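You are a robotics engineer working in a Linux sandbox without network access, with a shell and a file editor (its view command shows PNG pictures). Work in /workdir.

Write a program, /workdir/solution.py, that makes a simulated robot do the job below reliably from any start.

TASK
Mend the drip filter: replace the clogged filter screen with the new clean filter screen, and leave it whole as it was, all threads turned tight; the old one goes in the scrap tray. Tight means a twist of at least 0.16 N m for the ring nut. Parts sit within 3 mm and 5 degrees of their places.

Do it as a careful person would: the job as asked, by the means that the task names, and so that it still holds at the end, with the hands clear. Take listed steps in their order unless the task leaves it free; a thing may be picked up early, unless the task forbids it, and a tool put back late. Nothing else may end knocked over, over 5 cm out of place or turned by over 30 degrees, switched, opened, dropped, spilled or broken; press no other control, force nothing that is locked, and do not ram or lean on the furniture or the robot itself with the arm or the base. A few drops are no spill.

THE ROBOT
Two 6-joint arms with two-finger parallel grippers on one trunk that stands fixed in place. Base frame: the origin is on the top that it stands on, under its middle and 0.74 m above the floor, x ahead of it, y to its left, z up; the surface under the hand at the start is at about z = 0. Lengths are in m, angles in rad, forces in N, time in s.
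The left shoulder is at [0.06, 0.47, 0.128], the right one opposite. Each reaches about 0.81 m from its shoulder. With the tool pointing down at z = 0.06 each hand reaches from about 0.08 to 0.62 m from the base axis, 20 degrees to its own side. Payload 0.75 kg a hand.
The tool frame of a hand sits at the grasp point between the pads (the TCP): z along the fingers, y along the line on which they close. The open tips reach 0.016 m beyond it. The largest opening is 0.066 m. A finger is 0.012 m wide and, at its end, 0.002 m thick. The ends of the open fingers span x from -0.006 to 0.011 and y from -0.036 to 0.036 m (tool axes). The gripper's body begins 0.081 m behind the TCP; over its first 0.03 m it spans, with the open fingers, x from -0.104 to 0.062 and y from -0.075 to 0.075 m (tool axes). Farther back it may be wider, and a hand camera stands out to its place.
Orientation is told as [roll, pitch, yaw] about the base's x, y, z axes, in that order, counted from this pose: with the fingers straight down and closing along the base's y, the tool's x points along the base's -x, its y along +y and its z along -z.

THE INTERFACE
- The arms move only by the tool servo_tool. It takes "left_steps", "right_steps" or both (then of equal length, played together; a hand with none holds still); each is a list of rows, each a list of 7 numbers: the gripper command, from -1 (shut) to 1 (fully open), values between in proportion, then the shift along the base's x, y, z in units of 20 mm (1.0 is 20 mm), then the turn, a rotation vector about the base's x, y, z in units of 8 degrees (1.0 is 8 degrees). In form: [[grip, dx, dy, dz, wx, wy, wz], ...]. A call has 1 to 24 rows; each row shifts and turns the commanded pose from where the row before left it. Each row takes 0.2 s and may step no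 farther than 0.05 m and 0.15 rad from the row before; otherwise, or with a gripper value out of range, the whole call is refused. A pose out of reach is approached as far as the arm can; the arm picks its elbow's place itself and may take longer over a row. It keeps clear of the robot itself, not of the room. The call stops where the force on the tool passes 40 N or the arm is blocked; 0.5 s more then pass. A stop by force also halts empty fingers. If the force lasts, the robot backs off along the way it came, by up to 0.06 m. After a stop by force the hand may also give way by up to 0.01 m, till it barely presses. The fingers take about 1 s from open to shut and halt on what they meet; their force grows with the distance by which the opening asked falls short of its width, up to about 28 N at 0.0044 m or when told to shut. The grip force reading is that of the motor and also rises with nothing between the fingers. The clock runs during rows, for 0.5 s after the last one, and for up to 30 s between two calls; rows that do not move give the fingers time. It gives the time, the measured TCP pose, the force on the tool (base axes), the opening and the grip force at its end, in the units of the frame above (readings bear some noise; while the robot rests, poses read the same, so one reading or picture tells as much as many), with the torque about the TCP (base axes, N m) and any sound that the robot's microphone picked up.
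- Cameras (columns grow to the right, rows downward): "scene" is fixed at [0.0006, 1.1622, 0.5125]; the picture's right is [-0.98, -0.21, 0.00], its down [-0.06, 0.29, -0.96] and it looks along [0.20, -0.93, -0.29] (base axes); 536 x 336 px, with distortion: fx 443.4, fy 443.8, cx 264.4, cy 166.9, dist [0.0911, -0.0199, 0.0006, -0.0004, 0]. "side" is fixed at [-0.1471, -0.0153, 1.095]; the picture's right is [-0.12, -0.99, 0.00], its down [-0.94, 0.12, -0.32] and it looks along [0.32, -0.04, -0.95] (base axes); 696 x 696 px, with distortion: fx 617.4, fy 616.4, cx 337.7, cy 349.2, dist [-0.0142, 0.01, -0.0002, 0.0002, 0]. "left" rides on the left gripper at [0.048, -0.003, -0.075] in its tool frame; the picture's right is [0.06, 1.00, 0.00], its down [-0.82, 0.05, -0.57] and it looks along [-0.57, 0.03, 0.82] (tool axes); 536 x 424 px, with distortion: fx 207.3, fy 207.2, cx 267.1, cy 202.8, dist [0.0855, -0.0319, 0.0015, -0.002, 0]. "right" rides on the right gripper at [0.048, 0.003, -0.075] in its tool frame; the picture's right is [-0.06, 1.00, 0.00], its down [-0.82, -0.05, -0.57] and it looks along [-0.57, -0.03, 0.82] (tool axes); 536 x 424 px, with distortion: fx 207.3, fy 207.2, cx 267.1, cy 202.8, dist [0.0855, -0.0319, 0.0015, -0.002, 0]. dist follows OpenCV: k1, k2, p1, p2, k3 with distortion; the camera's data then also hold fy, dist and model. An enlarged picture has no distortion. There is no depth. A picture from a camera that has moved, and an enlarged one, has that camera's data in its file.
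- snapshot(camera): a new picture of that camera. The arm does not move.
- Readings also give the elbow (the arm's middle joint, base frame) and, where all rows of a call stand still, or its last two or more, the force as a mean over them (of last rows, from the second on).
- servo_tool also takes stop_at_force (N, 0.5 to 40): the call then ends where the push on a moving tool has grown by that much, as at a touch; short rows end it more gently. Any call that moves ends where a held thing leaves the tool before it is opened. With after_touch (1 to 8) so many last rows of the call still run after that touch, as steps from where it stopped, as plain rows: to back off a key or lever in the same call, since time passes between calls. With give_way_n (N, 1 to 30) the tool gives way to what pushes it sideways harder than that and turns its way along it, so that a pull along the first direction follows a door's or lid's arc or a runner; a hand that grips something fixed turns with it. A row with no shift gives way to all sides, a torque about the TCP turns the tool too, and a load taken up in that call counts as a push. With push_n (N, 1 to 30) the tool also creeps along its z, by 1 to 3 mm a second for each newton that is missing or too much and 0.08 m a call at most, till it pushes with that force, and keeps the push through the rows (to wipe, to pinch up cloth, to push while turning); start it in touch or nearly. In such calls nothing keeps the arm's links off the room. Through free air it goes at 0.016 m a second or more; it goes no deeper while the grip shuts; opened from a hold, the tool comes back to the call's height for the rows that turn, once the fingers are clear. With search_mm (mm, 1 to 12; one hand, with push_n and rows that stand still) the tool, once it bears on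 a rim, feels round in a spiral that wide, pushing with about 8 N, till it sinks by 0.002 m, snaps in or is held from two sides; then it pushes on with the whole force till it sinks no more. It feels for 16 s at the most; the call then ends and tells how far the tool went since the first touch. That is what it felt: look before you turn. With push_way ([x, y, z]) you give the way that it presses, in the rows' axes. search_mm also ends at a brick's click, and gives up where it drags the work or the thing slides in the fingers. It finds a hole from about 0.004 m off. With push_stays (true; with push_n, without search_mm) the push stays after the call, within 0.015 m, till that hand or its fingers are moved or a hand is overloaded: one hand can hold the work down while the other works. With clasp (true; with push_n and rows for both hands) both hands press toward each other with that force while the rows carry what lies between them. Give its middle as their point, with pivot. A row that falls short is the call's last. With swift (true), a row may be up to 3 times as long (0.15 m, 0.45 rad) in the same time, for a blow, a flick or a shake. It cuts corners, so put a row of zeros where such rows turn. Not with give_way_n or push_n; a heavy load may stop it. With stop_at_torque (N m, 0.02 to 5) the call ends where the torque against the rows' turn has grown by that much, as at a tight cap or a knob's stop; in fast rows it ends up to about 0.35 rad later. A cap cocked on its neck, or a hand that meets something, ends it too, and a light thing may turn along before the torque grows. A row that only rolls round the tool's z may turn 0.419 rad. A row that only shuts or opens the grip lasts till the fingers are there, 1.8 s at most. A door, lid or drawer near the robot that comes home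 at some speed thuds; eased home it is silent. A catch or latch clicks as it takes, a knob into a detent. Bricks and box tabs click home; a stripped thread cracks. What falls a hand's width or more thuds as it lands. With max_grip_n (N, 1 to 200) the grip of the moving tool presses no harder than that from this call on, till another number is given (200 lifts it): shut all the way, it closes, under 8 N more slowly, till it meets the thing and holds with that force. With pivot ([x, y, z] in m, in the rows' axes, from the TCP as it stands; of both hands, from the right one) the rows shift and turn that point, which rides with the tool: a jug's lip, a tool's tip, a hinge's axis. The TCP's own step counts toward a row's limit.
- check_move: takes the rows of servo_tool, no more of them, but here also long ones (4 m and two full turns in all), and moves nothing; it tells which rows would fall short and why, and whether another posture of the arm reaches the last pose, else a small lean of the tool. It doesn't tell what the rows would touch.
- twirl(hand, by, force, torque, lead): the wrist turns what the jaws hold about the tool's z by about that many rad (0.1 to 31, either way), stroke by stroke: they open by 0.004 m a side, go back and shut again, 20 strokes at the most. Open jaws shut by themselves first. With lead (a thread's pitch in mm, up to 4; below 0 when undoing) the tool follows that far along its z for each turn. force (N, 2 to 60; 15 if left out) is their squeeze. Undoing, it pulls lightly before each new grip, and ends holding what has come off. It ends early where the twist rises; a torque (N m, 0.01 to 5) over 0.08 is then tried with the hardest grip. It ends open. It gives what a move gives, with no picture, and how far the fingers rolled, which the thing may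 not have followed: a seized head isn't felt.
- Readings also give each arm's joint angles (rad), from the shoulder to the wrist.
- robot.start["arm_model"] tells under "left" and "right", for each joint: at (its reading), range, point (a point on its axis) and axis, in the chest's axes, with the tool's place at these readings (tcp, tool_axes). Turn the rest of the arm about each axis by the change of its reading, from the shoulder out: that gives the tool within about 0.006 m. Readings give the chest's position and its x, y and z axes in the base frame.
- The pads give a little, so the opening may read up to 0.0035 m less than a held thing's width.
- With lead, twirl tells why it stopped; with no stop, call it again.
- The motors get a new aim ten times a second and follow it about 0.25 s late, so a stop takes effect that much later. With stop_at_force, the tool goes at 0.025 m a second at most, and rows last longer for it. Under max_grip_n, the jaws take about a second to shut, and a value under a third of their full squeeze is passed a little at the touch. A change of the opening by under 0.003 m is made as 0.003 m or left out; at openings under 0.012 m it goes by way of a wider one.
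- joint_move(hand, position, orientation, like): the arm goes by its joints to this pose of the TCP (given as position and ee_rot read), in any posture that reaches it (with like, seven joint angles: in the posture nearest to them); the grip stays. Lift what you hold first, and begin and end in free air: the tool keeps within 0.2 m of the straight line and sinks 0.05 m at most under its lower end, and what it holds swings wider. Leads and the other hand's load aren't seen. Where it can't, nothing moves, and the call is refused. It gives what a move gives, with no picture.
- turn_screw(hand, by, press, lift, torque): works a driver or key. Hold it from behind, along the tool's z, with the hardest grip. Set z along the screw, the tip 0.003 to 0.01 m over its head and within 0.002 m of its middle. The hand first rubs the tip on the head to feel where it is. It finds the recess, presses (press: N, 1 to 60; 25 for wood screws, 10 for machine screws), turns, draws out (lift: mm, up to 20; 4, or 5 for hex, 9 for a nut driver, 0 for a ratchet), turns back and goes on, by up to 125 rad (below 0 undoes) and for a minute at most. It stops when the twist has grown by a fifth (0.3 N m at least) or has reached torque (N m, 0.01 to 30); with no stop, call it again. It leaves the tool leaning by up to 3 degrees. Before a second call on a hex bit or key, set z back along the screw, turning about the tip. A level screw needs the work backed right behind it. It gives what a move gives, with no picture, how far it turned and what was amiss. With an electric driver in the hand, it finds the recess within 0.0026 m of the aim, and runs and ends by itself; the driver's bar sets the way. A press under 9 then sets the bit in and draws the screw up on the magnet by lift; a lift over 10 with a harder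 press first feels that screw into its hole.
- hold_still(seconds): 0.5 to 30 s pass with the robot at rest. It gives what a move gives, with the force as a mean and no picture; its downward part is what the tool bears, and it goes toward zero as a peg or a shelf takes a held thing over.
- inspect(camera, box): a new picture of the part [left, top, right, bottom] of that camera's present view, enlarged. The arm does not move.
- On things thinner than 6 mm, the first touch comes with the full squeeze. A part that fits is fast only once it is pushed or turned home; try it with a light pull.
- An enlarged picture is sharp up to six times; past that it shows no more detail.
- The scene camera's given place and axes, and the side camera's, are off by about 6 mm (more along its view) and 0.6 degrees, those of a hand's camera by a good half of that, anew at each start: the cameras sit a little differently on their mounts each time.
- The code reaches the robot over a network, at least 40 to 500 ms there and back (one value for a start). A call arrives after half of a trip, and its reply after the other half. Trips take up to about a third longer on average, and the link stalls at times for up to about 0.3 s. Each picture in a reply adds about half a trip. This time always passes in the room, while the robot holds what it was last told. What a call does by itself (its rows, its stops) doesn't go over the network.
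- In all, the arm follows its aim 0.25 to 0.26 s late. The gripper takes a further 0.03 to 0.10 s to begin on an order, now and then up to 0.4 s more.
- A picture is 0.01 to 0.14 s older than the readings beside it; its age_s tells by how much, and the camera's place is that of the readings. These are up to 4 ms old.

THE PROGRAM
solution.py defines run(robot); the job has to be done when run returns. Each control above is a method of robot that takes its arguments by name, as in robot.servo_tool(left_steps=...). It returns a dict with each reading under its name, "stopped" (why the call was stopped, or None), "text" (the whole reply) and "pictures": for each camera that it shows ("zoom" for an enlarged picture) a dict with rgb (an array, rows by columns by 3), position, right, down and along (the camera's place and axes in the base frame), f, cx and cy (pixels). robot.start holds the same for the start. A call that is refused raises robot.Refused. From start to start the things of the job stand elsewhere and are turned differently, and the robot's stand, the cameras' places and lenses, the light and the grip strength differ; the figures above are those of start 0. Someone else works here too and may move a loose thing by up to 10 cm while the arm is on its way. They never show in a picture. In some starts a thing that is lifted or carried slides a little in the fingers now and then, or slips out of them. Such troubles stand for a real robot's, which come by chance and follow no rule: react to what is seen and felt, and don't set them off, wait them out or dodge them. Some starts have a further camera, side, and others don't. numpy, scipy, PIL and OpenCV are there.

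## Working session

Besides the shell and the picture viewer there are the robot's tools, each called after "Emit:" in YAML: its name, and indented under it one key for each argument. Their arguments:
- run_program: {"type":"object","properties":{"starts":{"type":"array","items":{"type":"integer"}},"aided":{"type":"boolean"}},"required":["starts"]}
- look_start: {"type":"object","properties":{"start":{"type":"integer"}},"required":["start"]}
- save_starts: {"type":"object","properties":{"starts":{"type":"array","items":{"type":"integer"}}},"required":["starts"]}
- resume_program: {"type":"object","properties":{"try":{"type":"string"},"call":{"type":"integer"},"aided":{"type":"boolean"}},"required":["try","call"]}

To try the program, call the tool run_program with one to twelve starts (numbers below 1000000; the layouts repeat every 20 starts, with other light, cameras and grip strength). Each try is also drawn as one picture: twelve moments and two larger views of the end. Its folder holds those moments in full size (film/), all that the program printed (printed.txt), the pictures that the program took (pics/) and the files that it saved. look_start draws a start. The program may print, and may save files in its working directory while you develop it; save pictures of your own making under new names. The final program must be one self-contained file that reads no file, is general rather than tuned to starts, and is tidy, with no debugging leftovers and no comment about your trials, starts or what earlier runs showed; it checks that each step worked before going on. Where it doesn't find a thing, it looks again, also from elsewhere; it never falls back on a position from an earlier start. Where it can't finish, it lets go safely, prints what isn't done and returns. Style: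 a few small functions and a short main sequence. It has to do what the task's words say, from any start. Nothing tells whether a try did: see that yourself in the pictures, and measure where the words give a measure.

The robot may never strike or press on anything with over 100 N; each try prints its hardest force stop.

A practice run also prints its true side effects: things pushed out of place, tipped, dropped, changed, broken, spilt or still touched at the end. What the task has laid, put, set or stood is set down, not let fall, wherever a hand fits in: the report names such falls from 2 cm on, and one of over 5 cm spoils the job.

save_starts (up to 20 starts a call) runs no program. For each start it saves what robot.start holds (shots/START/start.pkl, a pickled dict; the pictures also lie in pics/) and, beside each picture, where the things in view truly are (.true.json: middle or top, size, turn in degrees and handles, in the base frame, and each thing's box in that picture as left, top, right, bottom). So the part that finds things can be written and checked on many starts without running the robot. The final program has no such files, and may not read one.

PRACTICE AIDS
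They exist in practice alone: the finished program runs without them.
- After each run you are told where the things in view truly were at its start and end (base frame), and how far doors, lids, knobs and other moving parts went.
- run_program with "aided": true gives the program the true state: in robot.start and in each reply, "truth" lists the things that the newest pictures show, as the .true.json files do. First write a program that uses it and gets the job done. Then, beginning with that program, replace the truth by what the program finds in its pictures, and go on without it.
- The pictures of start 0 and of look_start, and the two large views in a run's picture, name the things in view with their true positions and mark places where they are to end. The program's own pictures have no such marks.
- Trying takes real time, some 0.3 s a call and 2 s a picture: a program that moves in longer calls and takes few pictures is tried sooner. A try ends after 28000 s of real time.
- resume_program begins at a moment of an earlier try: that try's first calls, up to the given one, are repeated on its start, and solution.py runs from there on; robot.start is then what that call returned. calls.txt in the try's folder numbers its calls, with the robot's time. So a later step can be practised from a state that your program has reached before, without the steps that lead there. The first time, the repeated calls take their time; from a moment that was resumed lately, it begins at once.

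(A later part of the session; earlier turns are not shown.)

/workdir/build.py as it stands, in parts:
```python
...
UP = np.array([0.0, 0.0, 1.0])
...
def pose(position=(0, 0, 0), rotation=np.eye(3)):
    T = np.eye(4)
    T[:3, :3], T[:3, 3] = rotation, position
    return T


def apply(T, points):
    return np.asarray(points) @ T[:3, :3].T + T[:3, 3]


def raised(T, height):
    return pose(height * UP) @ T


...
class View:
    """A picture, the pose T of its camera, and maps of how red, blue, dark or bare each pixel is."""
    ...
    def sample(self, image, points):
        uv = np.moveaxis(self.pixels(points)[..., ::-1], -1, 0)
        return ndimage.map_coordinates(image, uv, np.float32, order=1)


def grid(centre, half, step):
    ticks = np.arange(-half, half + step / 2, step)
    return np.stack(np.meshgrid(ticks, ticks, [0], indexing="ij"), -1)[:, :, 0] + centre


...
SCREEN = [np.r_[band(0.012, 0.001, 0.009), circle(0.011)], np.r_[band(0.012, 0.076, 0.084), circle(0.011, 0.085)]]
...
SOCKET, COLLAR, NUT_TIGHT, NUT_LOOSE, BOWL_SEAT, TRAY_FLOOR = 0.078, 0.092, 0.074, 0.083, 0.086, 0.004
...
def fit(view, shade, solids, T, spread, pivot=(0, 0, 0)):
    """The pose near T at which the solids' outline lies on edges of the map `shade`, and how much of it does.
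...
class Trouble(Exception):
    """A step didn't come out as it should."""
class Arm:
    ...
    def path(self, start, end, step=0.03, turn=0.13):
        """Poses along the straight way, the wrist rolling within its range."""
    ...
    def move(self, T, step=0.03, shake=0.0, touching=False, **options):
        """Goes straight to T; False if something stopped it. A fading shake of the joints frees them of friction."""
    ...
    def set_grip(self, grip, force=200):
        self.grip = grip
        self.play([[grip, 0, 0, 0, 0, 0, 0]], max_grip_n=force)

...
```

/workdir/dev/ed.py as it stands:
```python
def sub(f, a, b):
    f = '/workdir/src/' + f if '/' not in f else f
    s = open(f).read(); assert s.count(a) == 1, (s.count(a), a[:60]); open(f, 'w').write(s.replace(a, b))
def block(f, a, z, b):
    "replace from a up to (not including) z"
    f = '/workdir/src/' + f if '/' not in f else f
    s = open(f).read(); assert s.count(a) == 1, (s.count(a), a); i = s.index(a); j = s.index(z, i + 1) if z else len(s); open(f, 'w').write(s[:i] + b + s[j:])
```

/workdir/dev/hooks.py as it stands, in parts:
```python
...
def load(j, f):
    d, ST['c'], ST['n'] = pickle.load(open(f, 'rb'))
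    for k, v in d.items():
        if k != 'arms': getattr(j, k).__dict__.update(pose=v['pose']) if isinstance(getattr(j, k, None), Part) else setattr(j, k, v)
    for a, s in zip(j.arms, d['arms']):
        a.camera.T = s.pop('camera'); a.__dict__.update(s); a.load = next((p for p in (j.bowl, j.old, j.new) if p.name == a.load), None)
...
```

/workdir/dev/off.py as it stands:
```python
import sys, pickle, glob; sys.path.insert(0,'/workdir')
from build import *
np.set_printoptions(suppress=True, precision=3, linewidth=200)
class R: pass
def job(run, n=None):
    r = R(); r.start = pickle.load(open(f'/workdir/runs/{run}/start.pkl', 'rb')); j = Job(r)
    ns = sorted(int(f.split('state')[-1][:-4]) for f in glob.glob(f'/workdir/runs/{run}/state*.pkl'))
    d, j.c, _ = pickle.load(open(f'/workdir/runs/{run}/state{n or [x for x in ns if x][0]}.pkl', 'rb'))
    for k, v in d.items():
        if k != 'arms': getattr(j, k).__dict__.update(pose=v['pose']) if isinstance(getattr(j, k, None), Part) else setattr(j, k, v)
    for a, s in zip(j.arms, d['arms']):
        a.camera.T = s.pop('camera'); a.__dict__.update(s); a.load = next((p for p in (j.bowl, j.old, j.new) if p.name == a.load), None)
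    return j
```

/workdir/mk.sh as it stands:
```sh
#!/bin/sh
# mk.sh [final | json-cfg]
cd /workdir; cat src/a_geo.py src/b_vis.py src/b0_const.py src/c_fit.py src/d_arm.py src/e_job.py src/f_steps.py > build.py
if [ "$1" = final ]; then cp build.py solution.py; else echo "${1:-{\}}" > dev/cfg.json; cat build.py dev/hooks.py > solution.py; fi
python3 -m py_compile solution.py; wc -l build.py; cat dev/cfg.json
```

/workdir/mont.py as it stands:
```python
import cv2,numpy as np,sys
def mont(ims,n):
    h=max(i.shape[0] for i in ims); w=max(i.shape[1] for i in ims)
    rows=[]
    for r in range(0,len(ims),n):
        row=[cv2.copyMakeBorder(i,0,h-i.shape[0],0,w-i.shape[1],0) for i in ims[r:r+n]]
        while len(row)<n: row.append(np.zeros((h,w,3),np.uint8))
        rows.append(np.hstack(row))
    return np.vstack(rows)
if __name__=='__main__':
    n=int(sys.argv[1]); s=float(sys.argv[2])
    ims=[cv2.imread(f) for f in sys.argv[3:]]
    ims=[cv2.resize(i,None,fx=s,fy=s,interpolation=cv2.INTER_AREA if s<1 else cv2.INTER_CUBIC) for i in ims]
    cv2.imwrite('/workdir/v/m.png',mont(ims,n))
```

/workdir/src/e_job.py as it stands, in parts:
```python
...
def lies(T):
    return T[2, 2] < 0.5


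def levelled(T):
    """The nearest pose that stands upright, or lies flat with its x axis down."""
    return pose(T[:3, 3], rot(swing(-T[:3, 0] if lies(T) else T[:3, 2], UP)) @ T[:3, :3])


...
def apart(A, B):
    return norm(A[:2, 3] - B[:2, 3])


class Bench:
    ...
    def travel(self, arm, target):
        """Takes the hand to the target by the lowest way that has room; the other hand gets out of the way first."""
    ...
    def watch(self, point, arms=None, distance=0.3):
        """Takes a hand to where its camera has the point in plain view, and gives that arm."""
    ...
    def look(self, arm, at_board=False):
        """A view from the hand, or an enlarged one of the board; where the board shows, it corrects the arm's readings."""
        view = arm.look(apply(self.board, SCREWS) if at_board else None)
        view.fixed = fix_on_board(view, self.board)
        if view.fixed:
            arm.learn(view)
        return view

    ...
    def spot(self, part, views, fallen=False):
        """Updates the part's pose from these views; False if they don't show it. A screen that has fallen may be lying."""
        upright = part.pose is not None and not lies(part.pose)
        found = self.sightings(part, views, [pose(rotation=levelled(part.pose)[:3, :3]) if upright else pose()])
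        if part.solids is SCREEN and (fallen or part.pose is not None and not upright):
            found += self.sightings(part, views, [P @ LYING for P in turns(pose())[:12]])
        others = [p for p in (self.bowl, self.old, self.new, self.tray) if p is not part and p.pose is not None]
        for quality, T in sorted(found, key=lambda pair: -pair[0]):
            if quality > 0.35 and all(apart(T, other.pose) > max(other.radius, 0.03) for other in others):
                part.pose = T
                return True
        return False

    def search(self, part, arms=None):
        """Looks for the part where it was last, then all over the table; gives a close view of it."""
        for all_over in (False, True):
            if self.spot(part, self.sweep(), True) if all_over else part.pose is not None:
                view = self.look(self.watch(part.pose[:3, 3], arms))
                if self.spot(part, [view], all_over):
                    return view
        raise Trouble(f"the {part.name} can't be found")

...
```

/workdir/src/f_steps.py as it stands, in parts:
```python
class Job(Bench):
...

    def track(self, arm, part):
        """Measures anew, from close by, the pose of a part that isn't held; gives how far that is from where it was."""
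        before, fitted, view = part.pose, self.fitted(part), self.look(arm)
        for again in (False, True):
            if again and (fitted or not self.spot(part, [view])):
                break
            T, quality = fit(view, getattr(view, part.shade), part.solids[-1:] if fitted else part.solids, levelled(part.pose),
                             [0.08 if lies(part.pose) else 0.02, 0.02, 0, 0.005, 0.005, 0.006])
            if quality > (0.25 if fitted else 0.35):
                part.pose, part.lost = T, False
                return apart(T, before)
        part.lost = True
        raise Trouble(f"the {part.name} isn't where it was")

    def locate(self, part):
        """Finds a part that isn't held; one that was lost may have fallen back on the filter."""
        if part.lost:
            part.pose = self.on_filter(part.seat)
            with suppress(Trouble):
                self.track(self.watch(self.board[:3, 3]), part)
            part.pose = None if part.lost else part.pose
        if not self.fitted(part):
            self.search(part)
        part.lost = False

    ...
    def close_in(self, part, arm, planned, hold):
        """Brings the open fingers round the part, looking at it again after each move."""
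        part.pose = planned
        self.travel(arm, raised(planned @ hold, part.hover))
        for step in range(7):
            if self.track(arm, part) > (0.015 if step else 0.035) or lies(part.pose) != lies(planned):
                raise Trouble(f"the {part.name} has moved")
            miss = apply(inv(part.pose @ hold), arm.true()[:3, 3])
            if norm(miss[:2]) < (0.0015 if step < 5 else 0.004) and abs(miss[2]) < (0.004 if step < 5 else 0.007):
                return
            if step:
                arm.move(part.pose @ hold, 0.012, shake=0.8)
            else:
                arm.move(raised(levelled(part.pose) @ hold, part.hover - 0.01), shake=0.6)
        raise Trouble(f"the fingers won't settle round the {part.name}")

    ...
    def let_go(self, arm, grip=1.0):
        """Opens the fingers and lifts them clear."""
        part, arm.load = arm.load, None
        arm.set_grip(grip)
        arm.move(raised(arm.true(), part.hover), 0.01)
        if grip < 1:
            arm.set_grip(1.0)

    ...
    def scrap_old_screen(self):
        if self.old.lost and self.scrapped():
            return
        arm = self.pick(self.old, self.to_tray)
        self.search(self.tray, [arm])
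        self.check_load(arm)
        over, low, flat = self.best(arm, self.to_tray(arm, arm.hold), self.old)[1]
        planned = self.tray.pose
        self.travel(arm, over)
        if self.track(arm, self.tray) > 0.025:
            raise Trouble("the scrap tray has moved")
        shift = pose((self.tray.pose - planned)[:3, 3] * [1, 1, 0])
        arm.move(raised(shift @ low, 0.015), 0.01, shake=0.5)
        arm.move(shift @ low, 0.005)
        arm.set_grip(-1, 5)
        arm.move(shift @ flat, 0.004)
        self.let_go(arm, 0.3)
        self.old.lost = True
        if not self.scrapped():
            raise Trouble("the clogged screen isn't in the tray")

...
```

Emit:
run_program:
  starts: [103,107,108,111,113,116,117,118,119,122,135,141]

```text
start 103: the program ran to its end; ended at 609 s after 276 calls; force stops 0; side effects: none; picture: runs/027_start103/film.png
truly, at the start (base frame, m): clean filter screen middle [0.3, 0.027, 0.043], turned -123.0 degrees; filter bowl middle [0.22, 0.05, 0.128], turned -90.0 degrees; ring nut middle [0.22, 0.05, 0.084], turned -90.0 degrees; clogged filter screen middle [0.22, 0.05, 0.121], turned -90.0 degrees; scrap tray top [0.21, 0.27, 0.004], turned -90.0 degrees; drip filter leaflet middle [0.479, 0.178, 0.133], turned -94.0 degrees; scrap tray middle [0.21, 0.27, 0.014], turned -90.0 degrees
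truly, at the end (base frame, m): clean filter screen middle [0.221, 0.05, 0.121], turned -122.0 degrees; filter bowl middle [0.221, 0.051, 0.128], turned -89.0 degrees; ring nut middle [0.22, 0.05, 0.084], turned 26.0 degrees; clogged filter screen middle [0.201, 0.273, 0.016], turned -45.0 degrees; scrap tray top [0.21, 0.27, 0.004], turned -90.0 degrees; scrap tray middle [0.21, 0.27, 0.014], turned -90.0 degrees; drip filter leaflet middle [0.479, 0.178, 0.133], turned -94.0 degrees
The filter is mended.

start 107: the program ran to its end; ended at 682 s after 288 calls; force stops 0; side effects: none; picture: runs/027_start107/film.png
truly, at the start (base frame, m): clean filter screen middle [0.082, -0.19, 0.043], turned -159.0 degrees; filter bowl middle [0.22, 0.05, 0.128], turned -90.0 degrees; ring nut middle [0.22, 0.05, 0.084], turned -90.0 degrees; clogged filter screen middle [0.22, 0.05, 0.121], turned -90.0 degrees; scrap tray top [0.21, 0.27, 0.004], turned -90.0 degrees; drip filter leaflet middle [0.417, 0.069, 0.133], turned -100.0 degrees; scrap tray middle [0.21, 0.27, 0.014], turned -90.0 degrees
truly, at the end (base frame, m): clean filter screen middle [0.22, 0.05, 0.121], turned -140.0 degrees; filter bowl middle [0.221, 0.05, 0.128], turned -76.0 degrees; ring nut middle [0.22, 0.05, 0.084], turned 37.0 degrees; clogged filter screen middle [0.206, 0.271, 0.016], turned -49.0 degrees; scrap tray top [0.21, 0.27, 0.004], turned -90.0 degrees; scrap tray middle [0.21, 0.27, 0.014], turned -90.0 degrees
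The filter is mended.

start 108: the program ran to its end; ended at 335 s after 147 calls; force stops 0; side effects: none; picture: runs/027_start108/film.png
truly, at the start (base frame, m): clean filter screen middle [0.105, -0.25, 0.043], turned 131.0 degrees; filter bowl middle [0.32, -0.05, 0.128], turned -90.0 degrees; ring nut middle [0.32, -0.05, 0.084], turned -90.0 degrees; clogged filter screen middle [0.32, -0.05, 0.121], turned -90.0 degrees; scrap tray top [0.31, 0.17, 0.004], turned -90.0 degrees; scrap tray middle [0.31, 0.17, 0.014], turned -90.0 degrees
truly, at the end (base frame, m): clean filter screen middle [0.105, -0.25, 0.043], turned 131.0 degrees; filter bowl middle [0.44, -0.176, 0.042], turned -119.0 degrees; ring nut middle [0.439, -0.176, 0.01], turned 46.0 degrees; clogged filter screen middle [0.201, -0.046, 0.043], turned -86.0 degrees; scrap tray top [0.31, 0.17, 0.004], turned -90.0 degrees; scrap tray middle [0.31, 0.17, 0.014], turned -90.0 degrees
Trouble: the scrap tray has moved.
Trouble: there is no place to look from.
Trouble: there is no place to look from.
Trouble: there is no place to look from.
Not done: scrap old screen, fit new screen, put back bowl, tighten nut

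start 111: the program ran to its end; ended at 792 s after 291 calls; force stops 0; side effects: none; picture: runs/027_start111/film.png
truly, at the start (base frame, m): clean filter screen middle [0.283, -0.247, 0.043], turned -141.0 degrees; filter bowl middle [0.27, 0.0, 0.128], turned -90.0 degrees; ring nut middle [0.27, 0.0, 0.084], turned -90.0 degrees; clogged filter screen middle [0.27, 0.0, 0.121], turned -90.0 degrees; scrap tray top [0.26, 0.22, 0.004], turned -90.0 degrees; scrap tray middle [0.26, 0.22, 0.014], turned -90.0 degrees; drip filter leaflet middle [0.527, 0.056, 0.133], turned -106.0 degrees
truly, at the end (base frame, m): clean filter screen middle [0.27, 0.0, 0.121], turned -144.0 degrees; filter bowl middle [0.27, 0.001, 0.128], turned -102.0 degrees; ring nut middle [0.27, 0.0, 0.084], turned 10.0 degrees; clogged filter screen middle [0.255, 0.224, 0.016], turned -47.0 degrees; scrap tray top [0.26, 0.22, 0.004], turned -90.0 degrees; scrap tray middle [0.26, 0.22, 0.014], turned -90.0 degrees
The filter is mended.

start 113: the program ran to its end; ended at 632 s after 284 calls; force stops 0; side effects: none; picture: runs/027_start113/film.png
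truly, at the start (base frame, m): clean filter screen middle [0.356, -0.13, 0.043], turned -5.0 degrees; filter bowl middle [0.27, -0.05, 0.128], turned -90.0 degrees; ring nut middle [0.27, -0.05, 0.084], turned -90.0 degrees; clogged filter screen middle [0.27, -0.05, 0.121], turned -90.0 degrees; scrap tray top [0.26, 0.17, 0.004], turned -90.0 degrees; scrap tray middle [0.26, 0.17, 0.014], turned -90.0 degrees; drip filter leaflet middle [0.571, 0.001, 0.133], turned -96.0 degrees
truly, at the end (base frame, m): clean filter screen middle [0.271, -0.05, 0.121], turned -1.0 degrees; filter bowl middle [0.269, -0.05, 0.128], turned -39.0 degrees; ring nut middle [0.27, -0.05, 0.084], turned 20.0 degrees; clogged filter screen middle [0.259, 0.17, 0.016], turned -44.0 degrees; scrap tray top [0.26, 0.17, 0.004], turned -90.0 degrees; scrap tray middle [0.26, 0.17, 0.014], turned -90.0 degrees
The filter is mended.

start 116: the program ran to its end; ended at 383 s after 145 calls; force stops 0; side effects: none; picture: runs/027_start116/film.png
truly, at the start (base frame, m): clean filter screen middle [0.327, -0.243, 0.043], turned -5.0 degrees; filter bowl middle [0.32, -0.1, 0.128], turned -90.0 degrees; ring nut middle [0.32, -0.1, 0.084], turned -90.0 degrees; clogged filter screen middle [0.32, -0.1, 0.121], turned -90.0 degrees; scrap tray top [0.31, 0.12, 0.004], turned -90.0 degrees
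truly, at the end (base frame, m): clean filter screen middle [0.327, -0.243, 0.043], turned -5.0 degrees; filter bowl middle [0.453, -0.185, 0.042], turned -85.0 degrees; ring nut middle [0.453, -0.186, 0.01], turned 72.0 degrees; clogged filter screen middle [0.207, -0.093, 0.043], turned -92.0 degrees; scrap tray top [0.31, 0.12, 0.004], turned -90.0 degrees
Trouble: the scrap tray isn't where it was.
Trouble: the scrap tray has moved.
Trouble: there is no place to look from.
Trouble: there is no place to look from.
Not done: scrap old screen, fit new screen, put back bowl, tighten nut

start 117: the program ran to its end; ended at 762 s after 292 calls; force stops 0; side effects: none; picture: runs/027_start117/film.png
truly, at the start (base frame, m): clean filter screen middle [0.093, -0.205, 0.043], turned -120.0 degrees; filter bowl middle [0.27, 0.0, 0.128], turned -90.0 degrees; ring nut middle [0.27, 0.0, 0.084], turned -90.0 degrees; clogged filter screen middle [0.27, 0.0, 0.121], turned -90.0 degrees; scrap tray top [0.26, 0.22, 0.004], turned -90.0 degrees; scrap tray middle [0.26, 0.22, 0.014], turned -90.0 degrees; drip filter leaflet middle [0.489, 0.012, 0.133], turned -89.0 degrees
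truly, at the end (base frame, m): clean filter screen middle [0.27, -0.001, 0.121], turned -123.0 degrees; filter bowl middle [0.271, 0.001, 0.128], turned -89.0 degrees; ring nut middle [0.27, 0.0, 0.084], turned -153.0 degrees; clogged filter screen middle [0.259, 0.222, 0.016], turned -47.0 degrees; scrap tray top [0.26, 0.22, 0.004], turned -90.0 degrees; scrap tray middle [0.26, 0.22, 0.014], turned -90.0 degrees
The filter is mended.

start 118: the program ran to its end; ended at 674 s after 298 calls; force stops 0; side effects: none; picture: runs/027_start118/film.png
truly, at the start (base frame, m): clean filter screen middle [0.344, -0.057, 0.043], turned -98.0 degrees; filter bowl middle [0.32, 0.1, 0.128], turned -90.0 degrees; ring nut middle [0.32, 0.1, 0.084], turned -90.0 degrees; clogged filter screen middle [0.32, 0.1, 0.121], turned -90.0 degrees; scrap tray top [0.31, 0.32, 0.004], turned -90.0 degrees; scrap tray middle [0.31, 0.32, 0.014], turned -90.0 degrees; drip filter leaflet middle [0.519, -0.031, 0.133], turned -88.0 degrees
truly, at the end (base frame, m): clean filter screen middle [0.321, 0.1, 0.121], turned -41.0 degrees; filter bowl middle [0.32, 0.101, 0.128], turned -42.0 degrees; ring nut middle [0.32, 0.1, 0.084], turned 7.0 degrees; clogged filter screen middle [0.305, 0.319, 0.016], turned -44.0 degrees; scrap tray top [0.31, 0.32, 0.004], turned -90.0 degrees; scrap tray middle [0.31, 0.32, 0.014], turned -90.0 degrees
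The filter is mended.

start 119: the program ran to its end; ended at 745 s after 295 calls; force stops 0; side effects: none; picture: runs/027_start119/film.png
truly, at the start (base frame, m): clean filter screen middle [0.388, -0.079, 0.043], turned 58.0 degrees; filter bowl middle [0.32, 0.0, 0.128], turned -90.0 degrees; ring nut middle [0.32, 0.0, 0.084], turned -90.0 degrees; clogged filter screen middle [0.32, 0.0, 0.121], turned -90.0 degrees; scrap tray top [0.31, 0.22, 0.004], turned -90.0 degrees; scrap tray middle [0.31, 0.22, 0.014], turned -90.0 degrees; drip filter leaflet middle [0.57, -0.112, 0.133], turned -94.0 degrees
truly, at the end (base frame, m): clean filter screen middle [0.321, 0.0, 0.121], turned 57.0 degrees; filter bowl middle [0.32, 0.001, 0.128], turned -88.0 degrees; ring nut middle [0.32, 0.0, 0.084], turned 35.0 degrees; clogged filter screen middle [0.311, 0.215, 0.016], turned -45.0 degrees; scrap tray top [0.31, 0.22, 0.004], turned -90.0 degrees; scrap tray middle [0.31, 0.22, 0.014], turned -90.0 degrees
The filter is mended.

start 122: the program ran to its end; ended at 682 s after 301 calls; force stops 0; side effects: none; picture: runs/027_start122/film.png
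truly, at the start (base frame, m): clean filter screen middle [0.034, -0.098, 0.043], turned 19.0 degrees; filter bowl middle [0.17, 0.0, 0.128], turned -90.0 degrees; ring nut middle [0.17, 0.0, 0.084], turned -90.0 degrees; clogged filter screen middle [0.17, 0.0, 0.121], turned -90.0 degrees; scrap tray top [0.16, 0.22, 0.004], turned -90.0 degrees; scrap tray middle [0.16, 0.22, 0.014], turned -90.0 degrees; drip filter leaflet middle [0.466, -0.039, 0.133], turned -95.0 degrees
truly, at the end (base frame, m): clean filter screen middle [0.171, 0.0, 0.121], turned 54.0 degrees; filter bowl middle [0.17, 0.001, 0.128], turned -108.0 degrees; ring nut middle [0.17, 0.0, 0.084], turned 27.0 degrees; clogged filter screen middle [0.157, 0.222, 0.016], turned -46.0 degrees; scrap tray top [0.16, 0.22, 0.004], turned -90.0 degrees; scrap tray middle [0.16, 0.22, 0.014], turned -90.0 degrees
The filter is mended.

start 135: the program ran to its end; ended at 844 s after 313 calls; force stops 0; side effects: none; picture: runs/027_start135/film.png
truly, at the start (base frame, m): clean filter screen middle [0.147, 0.061, 0.043], turned -66.0 degrees; filter bowl middle [0.27, 0.0, 0.128], turned -90.0 degrees; ring nut middle [0.27, 0.0, 0.084], turned -90.0 degrees; clogged filter screen middle [0.27, 0.0, 0.121], turned -90.0 degrees; scrap tray top [0.26, 0.22, 0.004], turned -90.0 degrees; scrap tray middle [0.26, 0.22, 0.014], turned -90.0 degrees; drip filter leaflet middle [0.519, -0.034, 0.133], turned -100.0 degrees
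truly, at the end (base frame, m): clean filter screen middle [0.27, 0.001, 0.121], turned -65.0 degrees; filter bowl middle [0.27, 0.001, 0.128], turned -171.0 degrees; ring nut middle [0.27, 0.0, 0.084], turned -164.0 degrees; clogged filter screen middle [0.259, 0.217, 0.016], turned -45.0 degrees; scrap tray top [0.26, 0.22, 0.004], turned -90.0 degrees; scrap tray middle [0.26, 0.22, 0.014], turned -90.0 degrees
The filter is mended.

start 141: the program ran to its end; ended at 783 s after 293 calls; force stops 0; side effects: none; picture: runs/027_start141/film.png
truly, at the start (base frame, m): clean filter screen middle [0.429, -0.016, 0.043], turned -171.0 degrees; filter bowl middle [0.32, 0.0, 0.128], turned -90.0 degrees; ring nut middle [0.32, 0.0, 0.084], turned -90.0 degrees; clogged filter screen middle [0.32, 0.0, 0.121], turned -90.0 degrees; scrap tray top [0.31, 0.22, 0.004], turned -90.0 degrees; scrap tray middle [0.31, 0.22, 0.014], turned -90.0 degrees; drip filter leaflet middle [0.644, 0.005, 0.133], turned -109.0 degrees
truly, at the end (base frame, m): clean filter screen middle [0.32, -0.001, 0.121], turned 161.0 degrees; filter bowl middle [0.319, 0.0, 0.128], turned -18.0 degrees; ring nut middle [0.32, 0.0, 0.084], turned 28.0 degrees; clogged filter screen middle [0.319, 0.216, 0.016], turned -43.0 degrees; scrap tray top [0.31, 0.22, 0.004], turned -90.0 degrees; scrap tray middle [0.31, 0.22, 0.014], turned -90.0 degrees
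The filter is mended.
```

```bash
cd /workdir; tail -22 runs/027_start108/calls.txt | cut -c1-60 | tr '\n' ';'; echo; ls runs/027_start108/pics | grep png | tail -6 | tr '\n' ' '; ls runs/027_start116/pics | grep png | tail -8| tr '\n' ' '; rm -f v/m.png; python3 mont.py 3 1 $(ls runs/027_start108/pics/*.png | tail -5 | head -3) $(ls runs/027_start116/pics/*.png | tail -6 | head -4 | sed -n '1p;2p;4p')
```

```text
126 297.5 s servo_tool;127 297.6 s snapshot;128 301.2 s servo_tool;129 301.3 s snapshot;130 305.1 s servo_tool;131 305.2 s snapshot;132 305.6 s snapshot;133 308.4 s servo_tool;134 308.5 s snapshot;135 311.2 s servo_tool;136 312.4 s servo_tool;137 313.3 s servo_tool;138 314.5 s servo_tool;139 315.4 s servo_tool;140 318.9 s servo_tool;141 319.0 s snapshot;142 322.9 s servo_tool;143 327.4 s servo_tool;144 328.8 s servo_tool;145 330.8 s servo_tool;146 330.9 s snapshot;147 334.8 s servo_tool;
161_right.png 164_right.png 165_right.png 167_right.png 174_right.png 180_right.png 158_right.png 159_right.png 161_right.png 165_right.png 166_right.png 168_right.png 172_right.png 179_right.png 
```

View /workdir/v/m.png

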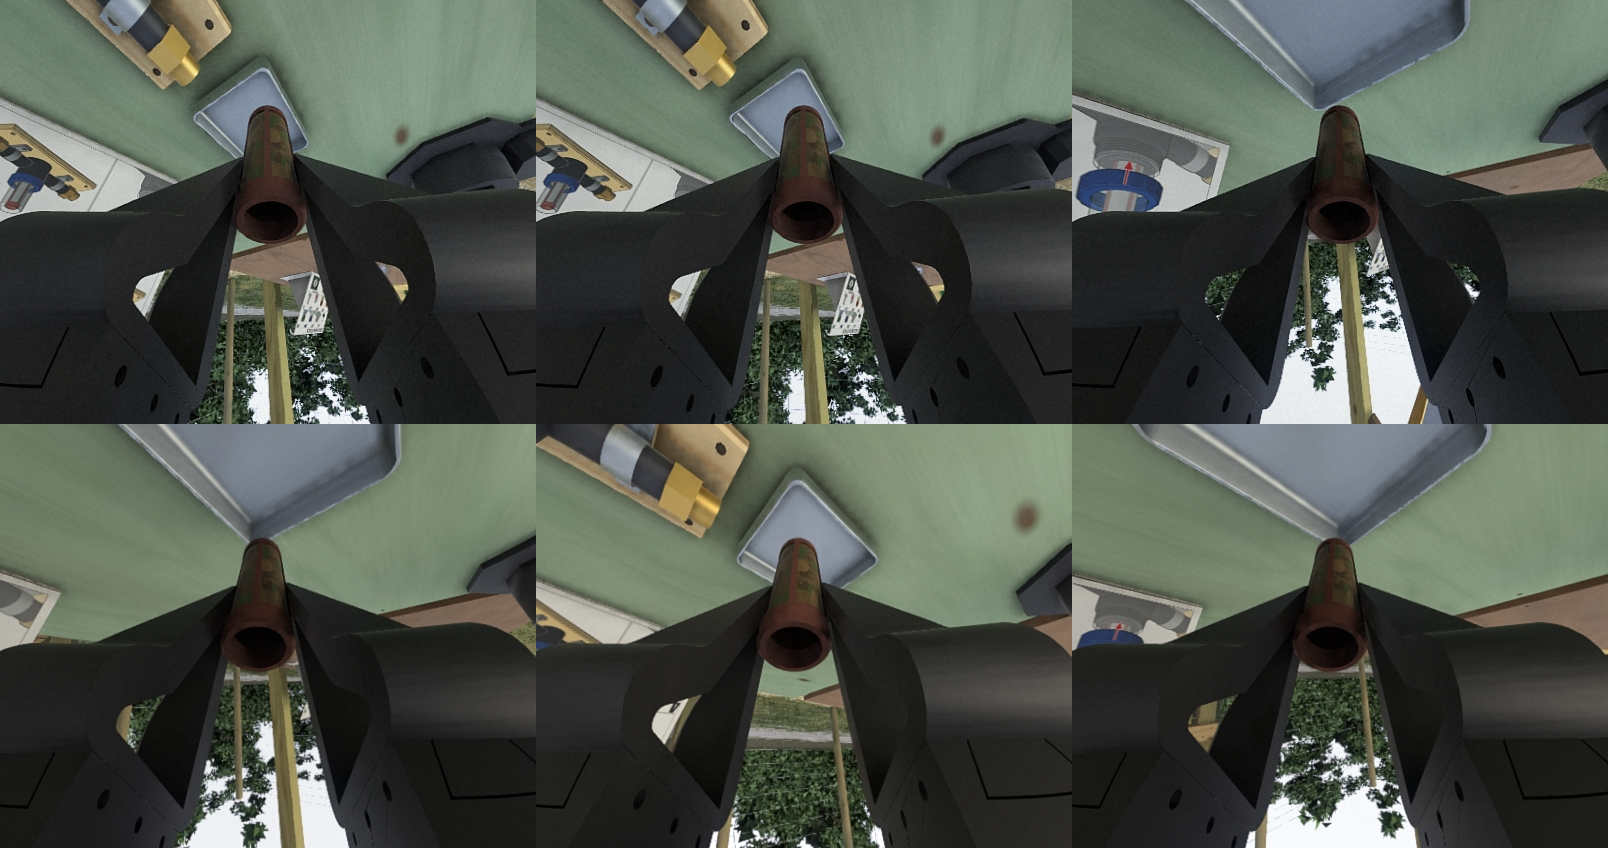

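```bash
cd /workdir; python3 - <<'E'
import sys; sys.path.insert(0,'dev')
from ed import *
block('src/f_steps.py', "    def track(", "    def locate", '''    def track(self, arm, part):
        """Measures anew, from close by, the pose of a part that isn't held; gives how far that is from where it was."""
        before, fitted, view = levelled(part.pose), self.fitted(part), self.look(arm)
        for reach in (0.005, 0.016):
            spread = [0.08, 0.02, 0, 0.005, reach, reach] if lies(before) else [0.02, 0.02, 0, reach, reach, 0.006]
            T, quality = fit(view, getattr(view, part.shade), part.solids[-1:] if fitted else part.solids, before, spread)
            part.lost = quality < (0.25 if fitted else 0.38)
            if not part.lost:
                part.pose = T
                return apart(T, before)
        raise Trouble(f"the {part.name} isn't where it was")

''')
sub('src/f_steps.py', " or lies(part.pose) != lies(planned):", ":")
block('src/f_steps.py', "        planned = self.tray.pose\n", "        self.let_go(arm, 0.3)", '''        self.travel(arm, over)
        view = self.look(arm)
        if view.sample(view.table, apply(self.tray.pose, grid(TRAY_FLOOR * UP, 0.04, 0.004))).mean() > 0.04:
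            raise Trouble("the scrap tray has moved")
        arm.move(raised(low, 0.015), 0.01, shake=0.5)
        arm.move(low, 0.005)
        arm.set_grip(-1, 5)
        arm.move(flat, 0.004)
''')
sub('src/e_job.py', "if quality > 0.35 and all(", "if quality > (0.6 if part is self.tray else 0.38) and all(")
sub('src/e_job.py', "if part.solids is SCREEN and (fallen or part.pose is not None and not upright):", "if part.solids is SCREEN and (fallen or part.pose is not None and not upright):")
sub('src/e_job.py', '''                view = self.look(self.watch(part.pose[:3, 3], arms))
                if self.spot(part, [view], all_over):
                    return view
''', '''                with suppress(Trouble):
                    view = self.look(self.watch(part.pose[:3, 3], arms))
                    if self.spot(part, [view], all_over):
                        return view
''')
E
./mk.sh; cat > dev/t20.py <<'E'
import sys; sys.path.insert(0,'/workdir/dev')
from off import *
rng=np.random.default_rng(1); res=[]
for f in sorted(glob.glob('runs/026*/fits.pkl')):
    F=pickle.load(open(f,'rb')); last=None; tr=[]
    for x in F:
        if x['who']!='track': continue
        v=View(x['pic'],x['T'])
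        if x['solids'][0][:,0].max()>.04:
            T=levelled(x['out'][0]); tr=[round(float(v.sample(v.table, apply(pose(d)@T, grid(TRAY_FLOOR*UP,.04,.004))).mean()),2) for d in ([0,0,0],[.012,0,0],[-.012,0,0],[0,.012,0],[0,-.012,0],[.04,0,0],[-.04,0,0],[0,.04,0],[0,-.04,0])]; continue
        if x['out'][0][2,3]>.05 or (last and x['n']-last<10): continue
        last=x['n']; nut=len(x['solids'])==1
        for d in (.015,.03,.07):
            a=rng.uniform(0,7); T0=pose([d*np.cos(a),d*np.sin(a),0])@levelled(x['out'][0])
            for reach in (.005,.016):
                T,q=fit(v,v.blue if nut else v.red,x['solids'],T0,[.02,.02,0,reach,reach,.006])
                if q>.38: break
            res.append((nut,d,q>.38,norm((T-x['out'][0])[:3,3])*1000))
    print(f[5:16],tr)
R=np.array(res)
for nut in (0,1):
    for d in (.015,.03,.07):
        A=R[(R[:,0]==nut)&(R[:,1]==d)]; print(nut,d,len(A),int(A[:,2].sum()),np.sort(A[A[:,2]>0,3])[-5:].round(1))
E
python3 dev/t20.py
```

```text
1033 build.py
{}
026_start42 [0.0, 0.0, 0.0, 0.0, 0.0, 0.04, 0.27, 0.03, 0.14]
026_start45 [0.0, 0.0, 0.0, 0.0, 0.0, 0.07, 0.24, 0.01, 0.14]
026_start49 [0.0, 0.0, 0.0, 0.0, 0.0, 0.03, 0.24, 0.03, 0.14]
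026_start50 [0.0, 0.0, 0.0, 0.0, 0.0, 0.04, 0.26, 0.03, 0.14]
026_start54 [0.0, 0.0, 0.0, 0.0, 0.0, 0.02, 0.24, 0.01, 0.14]
026_start55 [0.0, 0.0, 0.0, 0.0, 0.0, 0.05, 0.24, 0.02, 0.11]
026_start60 [0.0, 0.0, 0.0, 0.0, 0.0, 0.04, 0.24, 0.01, 0.14]
026_start61 [0.0, 0.0, 0.0, 0.0, 0.0, 0.0, 0.24, 0.01, 0.14]
026_start64 [0.0, 0.0, 0.0, 0.0, 0.0, 0.02, 0.29, 0.14, 0.01]
026_start66 [0.0, 0.0, 0.0, 0.0, 0.0, 0.04, 0.22, 0.04, 0.14]
026_start78 [0.0, 0.0, 0.0, 0.0, 0.0, 0.04, 0.25, 0.03, 0.12]
026_start79 [0.0, 0.0, 0.0, 0.0, 0.0, 0.03, 0.28, 0.01, 0.14]
0 0.015 15 15 [0.2 0.2 0.2 0.2 0.2]
0 0.03 15 13 [0.2 0.2 0.4 0.5 0.6]
0 0.07 15 3 [0.2 0.2 0.3]
1 0.015 24 24 [0.3 0.3 0.4 0.4 0.5]
1 0.03 24 24 [ 0.5  0.7  1.3  1.5 10.7]
1 0.07 24 20 [0.3 0.3 0.3 0.6 1.6]
```

```bash
cd /workdir; sed -i 's/0.04, 0.004))).mean() > 0.04:/0.04, 0.004))).mean() > 0.02:/' src/f_steps.py; ./mk.sh '{"faults": {"drop clogged screen": {"n":1,"table":0.04,"lean":0.3}, "drop clean screen": {"n":1,"lean":0.3}, "shift bowl":[0.05,-0.06,0], "shift scrap tray":[0.04,0.06,0]}}'
```

```text
1033 build.py
{"faults": {"drop clogged screen": {"n":1,"table":0.04,"lean":0.3}, "drop clean screen": {"n":1,"lean":0.3}, "shift bowl":[0.05,-0.06,0], "shift scrap tray":[0.04,0.06,0]}}
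```

Emit:
run_program:
  starts: [200,203,208,216,211,219]
  aided: true

```text
start 200: the program ran to its end; ended at 385 s after 173 calls; force stops 0; side effects: none; picture: runs/028_start200/film.png
truly, at the start (base frame, m): clean filter screen middle [0.189, -0.101, 0.043], turned 174.0 degrees; filter bowl middle [0.22, 0.05, 0.128], turned -90.0 degrees; ring nut middle [0.22, 0.05, 0.084], turned -90.0 degrees; clogged filter screen middle [0.22, 0.05, 0.121], turned -90.0 degrees; scrap tray top [0.21, 0.27, 0.004], turned -90.0 degrees; drip filter leaflet middle [0.497, 0.131, 0.133], turned -105.0 degrees; scrap tray middle [0.21, 0.27, 0.014], turned -90.0 degrees
truly, at the end (base frame, m): clean filter screen middle [0.189, -0.101, 0.043], turned 174.0 degrees; filter bowl middle [0.33, 0.105, 0.042], turned -89.0 degrees; ring nut middle [0.33, 0.106, 0.01], turned 69.0 degrees; clogged filter screen middle [0.117, 0.09, 0.012], turned -26.0 degrees; scrap tray top [0.21, 0.27, 0.004], turned -90.0 degrees; scrap tray middle [0.21, 0.27, 0.014], turned -90.0 degrees; drip filter leaflet middle [0.497, 0.131, 0.133], turned -105.0 degrees
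Trouble: the clogged screen isn't in the fingers.
Trouble: the clogged screen is out of reach.
Trouble: the clogged screen is out of reach.
Trouble: the clogged screen is out of reach.
Not done: scrap old screen, fit new screen, put back bowl, tighten nut

start 203: the program ran to its end; ended at 334 s after 160 calls; force stops 0; side effects: none; picture: runs/028_start203/film.png
truly, at the start (base frame, m): clean filter screen middle [0.3, 0.027, 0.043], turned -123.0 degrees; filter bowl middle [0.22, 0.05, 0.128], turned -90.0 degrees; ring nut middle [0.22, 0.05, 0.084], turned -90.0 degrees; clogged filter screen middle [0.22, 0.05, 0.121], turned -90.0 degrees; scrap tray top [0.21, 0.27, 0.004], turned -90.0 degrees; drip filter leaflet middle [0.479, 0.178, 0.133], turned -94.0 degrees; scrap tray middle [0.21, 0.27, 0.014], turned -90.0 degrees
truly, at the end (base frame, m): clean filter screen middle [0.3, 0.027, 0.043], turned -123.0 degrees; filter bowl middle [0.108, 0.046, 0.042], turned -120.0 degrees; ring nut middle [0.108, 0.047, 0.01], turned -8.0 degrees; clogged filter screen middle [0.307, 0.192, 0.012], turned 137.0 degrees; scrap tray top [0.21, 0.27, 0.004], turned -90.0 degrees; scrap tray middle [0.21, 0.27, 0.014], turned -90.0 degrees; drip filter leaflet middle [0.479, 0.178, 0.133], turned -94.0 degrees
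Trouble: the clogged screen isn't in the fingers.
Trouble: the clogged screen is out of reach.
Trouble: the clogged screen is out of reach.
Trouble: the clogged screen is out of reach.
Not done: scrap old screen, fit new screen, put back bowl, tighten nut

start 208: the program ran to its end; ended at 499 s after 245 calls; force stops 0; side effects: none; picture: runs/028_start208/film.png
truly, at the start (base frame, m): clean filter screen middle [0.105, -0.25, 0.043], turned 131.0 degrees; filter bowl middle [0.32, -0.05, 0.128], turned -90.0 degrees; ring nut middle [0.32, -0.05, 0.084], turned -90.0 degrees; clogged filter screen middle [0.32, -0.05, 0.121], turned -90.0 degrees; scrap tray top [0.31, 0.17, 0.004], turned -90.0 degrees; scrap tray middle [0.31, 0.17, 0.014], turned -90.0 degrees
truly, at the end (base frame, m): clean filter screen middle [0.105, -0.25, 0.043], turned 131.0 degrees; filter bowl middle [0.443, -0.18, 0.042], turned -101.0 degrees; ring nut middle [0.442, -0.18, 0.01], turned 65.0 degrees; clogged filter screen middle [0.267, -0.223, 0.043], turned -82.0 degrees; scrap tray top [0.31, 0.17, 0.004], turned -90.0 degrees; scrap tray middle [0.31, 0.17, 0.014], turned -90.0 degrees
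Trouble: the clogged screen isn't in the fingers.
Trouble: the scrap tray can't be found.
Trouble: the scrap tray can't be found.
Trouble: the scrap tray can't be found.
Not done: scrap old screen, fit new screen, put back bowl, tighten nut

start 216: the program ran to its end; ended at 585 s after 292 calls; force stops 0; side effects: none; picture: runs/028_start216/film.png
truly, at the start (base frame, m): clean filter screen middle [0.327, -0.243, 0.043], turned -5.0 degrees; filter bowl middle [0.32, -0.1, 0.128], turned -90.0 degrees; ring nut middle [0.32, -0.1, 0.084], turned -90.0 degrees; clogged filter screen middle [0.32, -0.1, 0.121], turned -90.0 degrees; scrap tray top [0.31, 0.12, 0.004], turned -90.0 degrees
truly, at the end (base frame, m): clean filter screen middle [0.332, -0.348, 0.012], turned 122.0 degrees; filter bowl middle [0.452, -0.187, 0.042], turned -91.0 degrees; ring nut middle [0.451, -0.187, 0.01], turned 74.0 degrees; clogged filter screen middle [0.308, 0.12, 0.016], turned 46.0 degrees; scrap tray top [0.31, 0.12, 0.004], turned -90.0 degrees
Trouble: the clogged screen isn't in the fingers.
Trouble: the clogged screen isn't where it was.
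Trouble: the clean screen isn't in the fingers.
Trouble: the clean screen is out of reach.
Trouble: the clean screen is out of reach.
Trouble: the clean screen is out of reach.
Not done: fit new screen, put back bowl, tighten nut

start 211: the program ran to its end; ended at 1052 s after 454 calls; force stops 0; side effects: none; picture: runs/028_start211/film.png
truly, at the start (base frame, m): clean filter screen middle [0.283, -0.247, 0.043], turned -141.0 degrees; filter bowl middle [0.27, 0.0, 0.128], turned -90.0 degrees; ring nut middle [0.27, 0.0, 0.084], turned -90.0 degrees; clogged filter screen middle [0.27, 0.0, 0.121], turned -90.0 degrees; scrap tray top [0.26, 0.22, 0.004], turned -90.0 degrees; scrap tray middle [0.26, 0.22, 0.014], turned -90.0 degrees; drip filter leaflet middle [0.527, 0.056, 0.133], turned -106.0 degrees
truly, at the end (base frame, m): clean filter screen middle [0.27, 0.0, 0.121], turned 22.0 degrees; filter bowl middle [0.269, 0.0, 0.128], turned 68.0 degrees; ring nut middle [0.27, 0.0, 0.084], turned -133.0 degrees; clogged filter screen middle [0.263, 0.216, 0.016], turned -46.0 degrees; scrap tray top [0.26, 0.22, 0.004], turned -90.0 degrees; scrap tray middle [0.26, 0.22, 0.014], turned -90.0 degrees
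Trouble: the clogged screen isn't in the fingers.
Trouble: the clean screen isn't in the fingers.
Trouble: the bowl isn't where it was.
The filter is mended.

start 219: the program ran to its end; ended at 529 s after 258 calls; force stops 1, the hardest at 44 N; side effects: none; picture: runs/028_start219/film.png
truly, at the start (base frame, m): clean filter screen middle [0.388, -0.079, 0.043], turned 58.0 degrees; filter bowl middle [0.32, 0.0, 0.128], turned -90.0 degrees; ring nut middle [0.32, 0.0, 0.084], turned -90.0 degrees; clogged filter screen middle [0.32, 0.0, 0.121], turned -90.0 degrees; scrap tray top [0.31, 0.22, 0.004], turned -90.0 degrees; scrap tray middle [0.31, 0.22, 0.014], turned -90.0 degrees; drip filter leaflet middle [0.57, -0.112, 0.133], turned -94.0 degrees
truly, at the end (base frame, m): clean filter screen middle [0.408, -0.04, 0.012], turned 149.0 degrees; filter bowl middle [0.211, 0.015, 0.042], turned -178.0 degrees; ring nut middle [0.211, 0.016, 0.01], turned -1.0 degrees; clogged filter screen middle [0.307, 0.215, 0.016], turned -46.0 degrees; scrap tray top [0.31, 0.22, 0.004], turned -90.0 degrees; scrap tray middle [0.31, 0.22, 0.014], turned -90.0 degrees
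Trouble: the clogged screen isn't in the fingers.
Trouble: the clogged screen is out of reach.
Trouble: the clean screen isn't in the fingers.
Trouble: the clean screen is out of reach.
Trouble: the clean screen is out of reach.
Trouble: the clean screen is out of reach.
Not done: fit new screen, put back bowl, tighten nut
```

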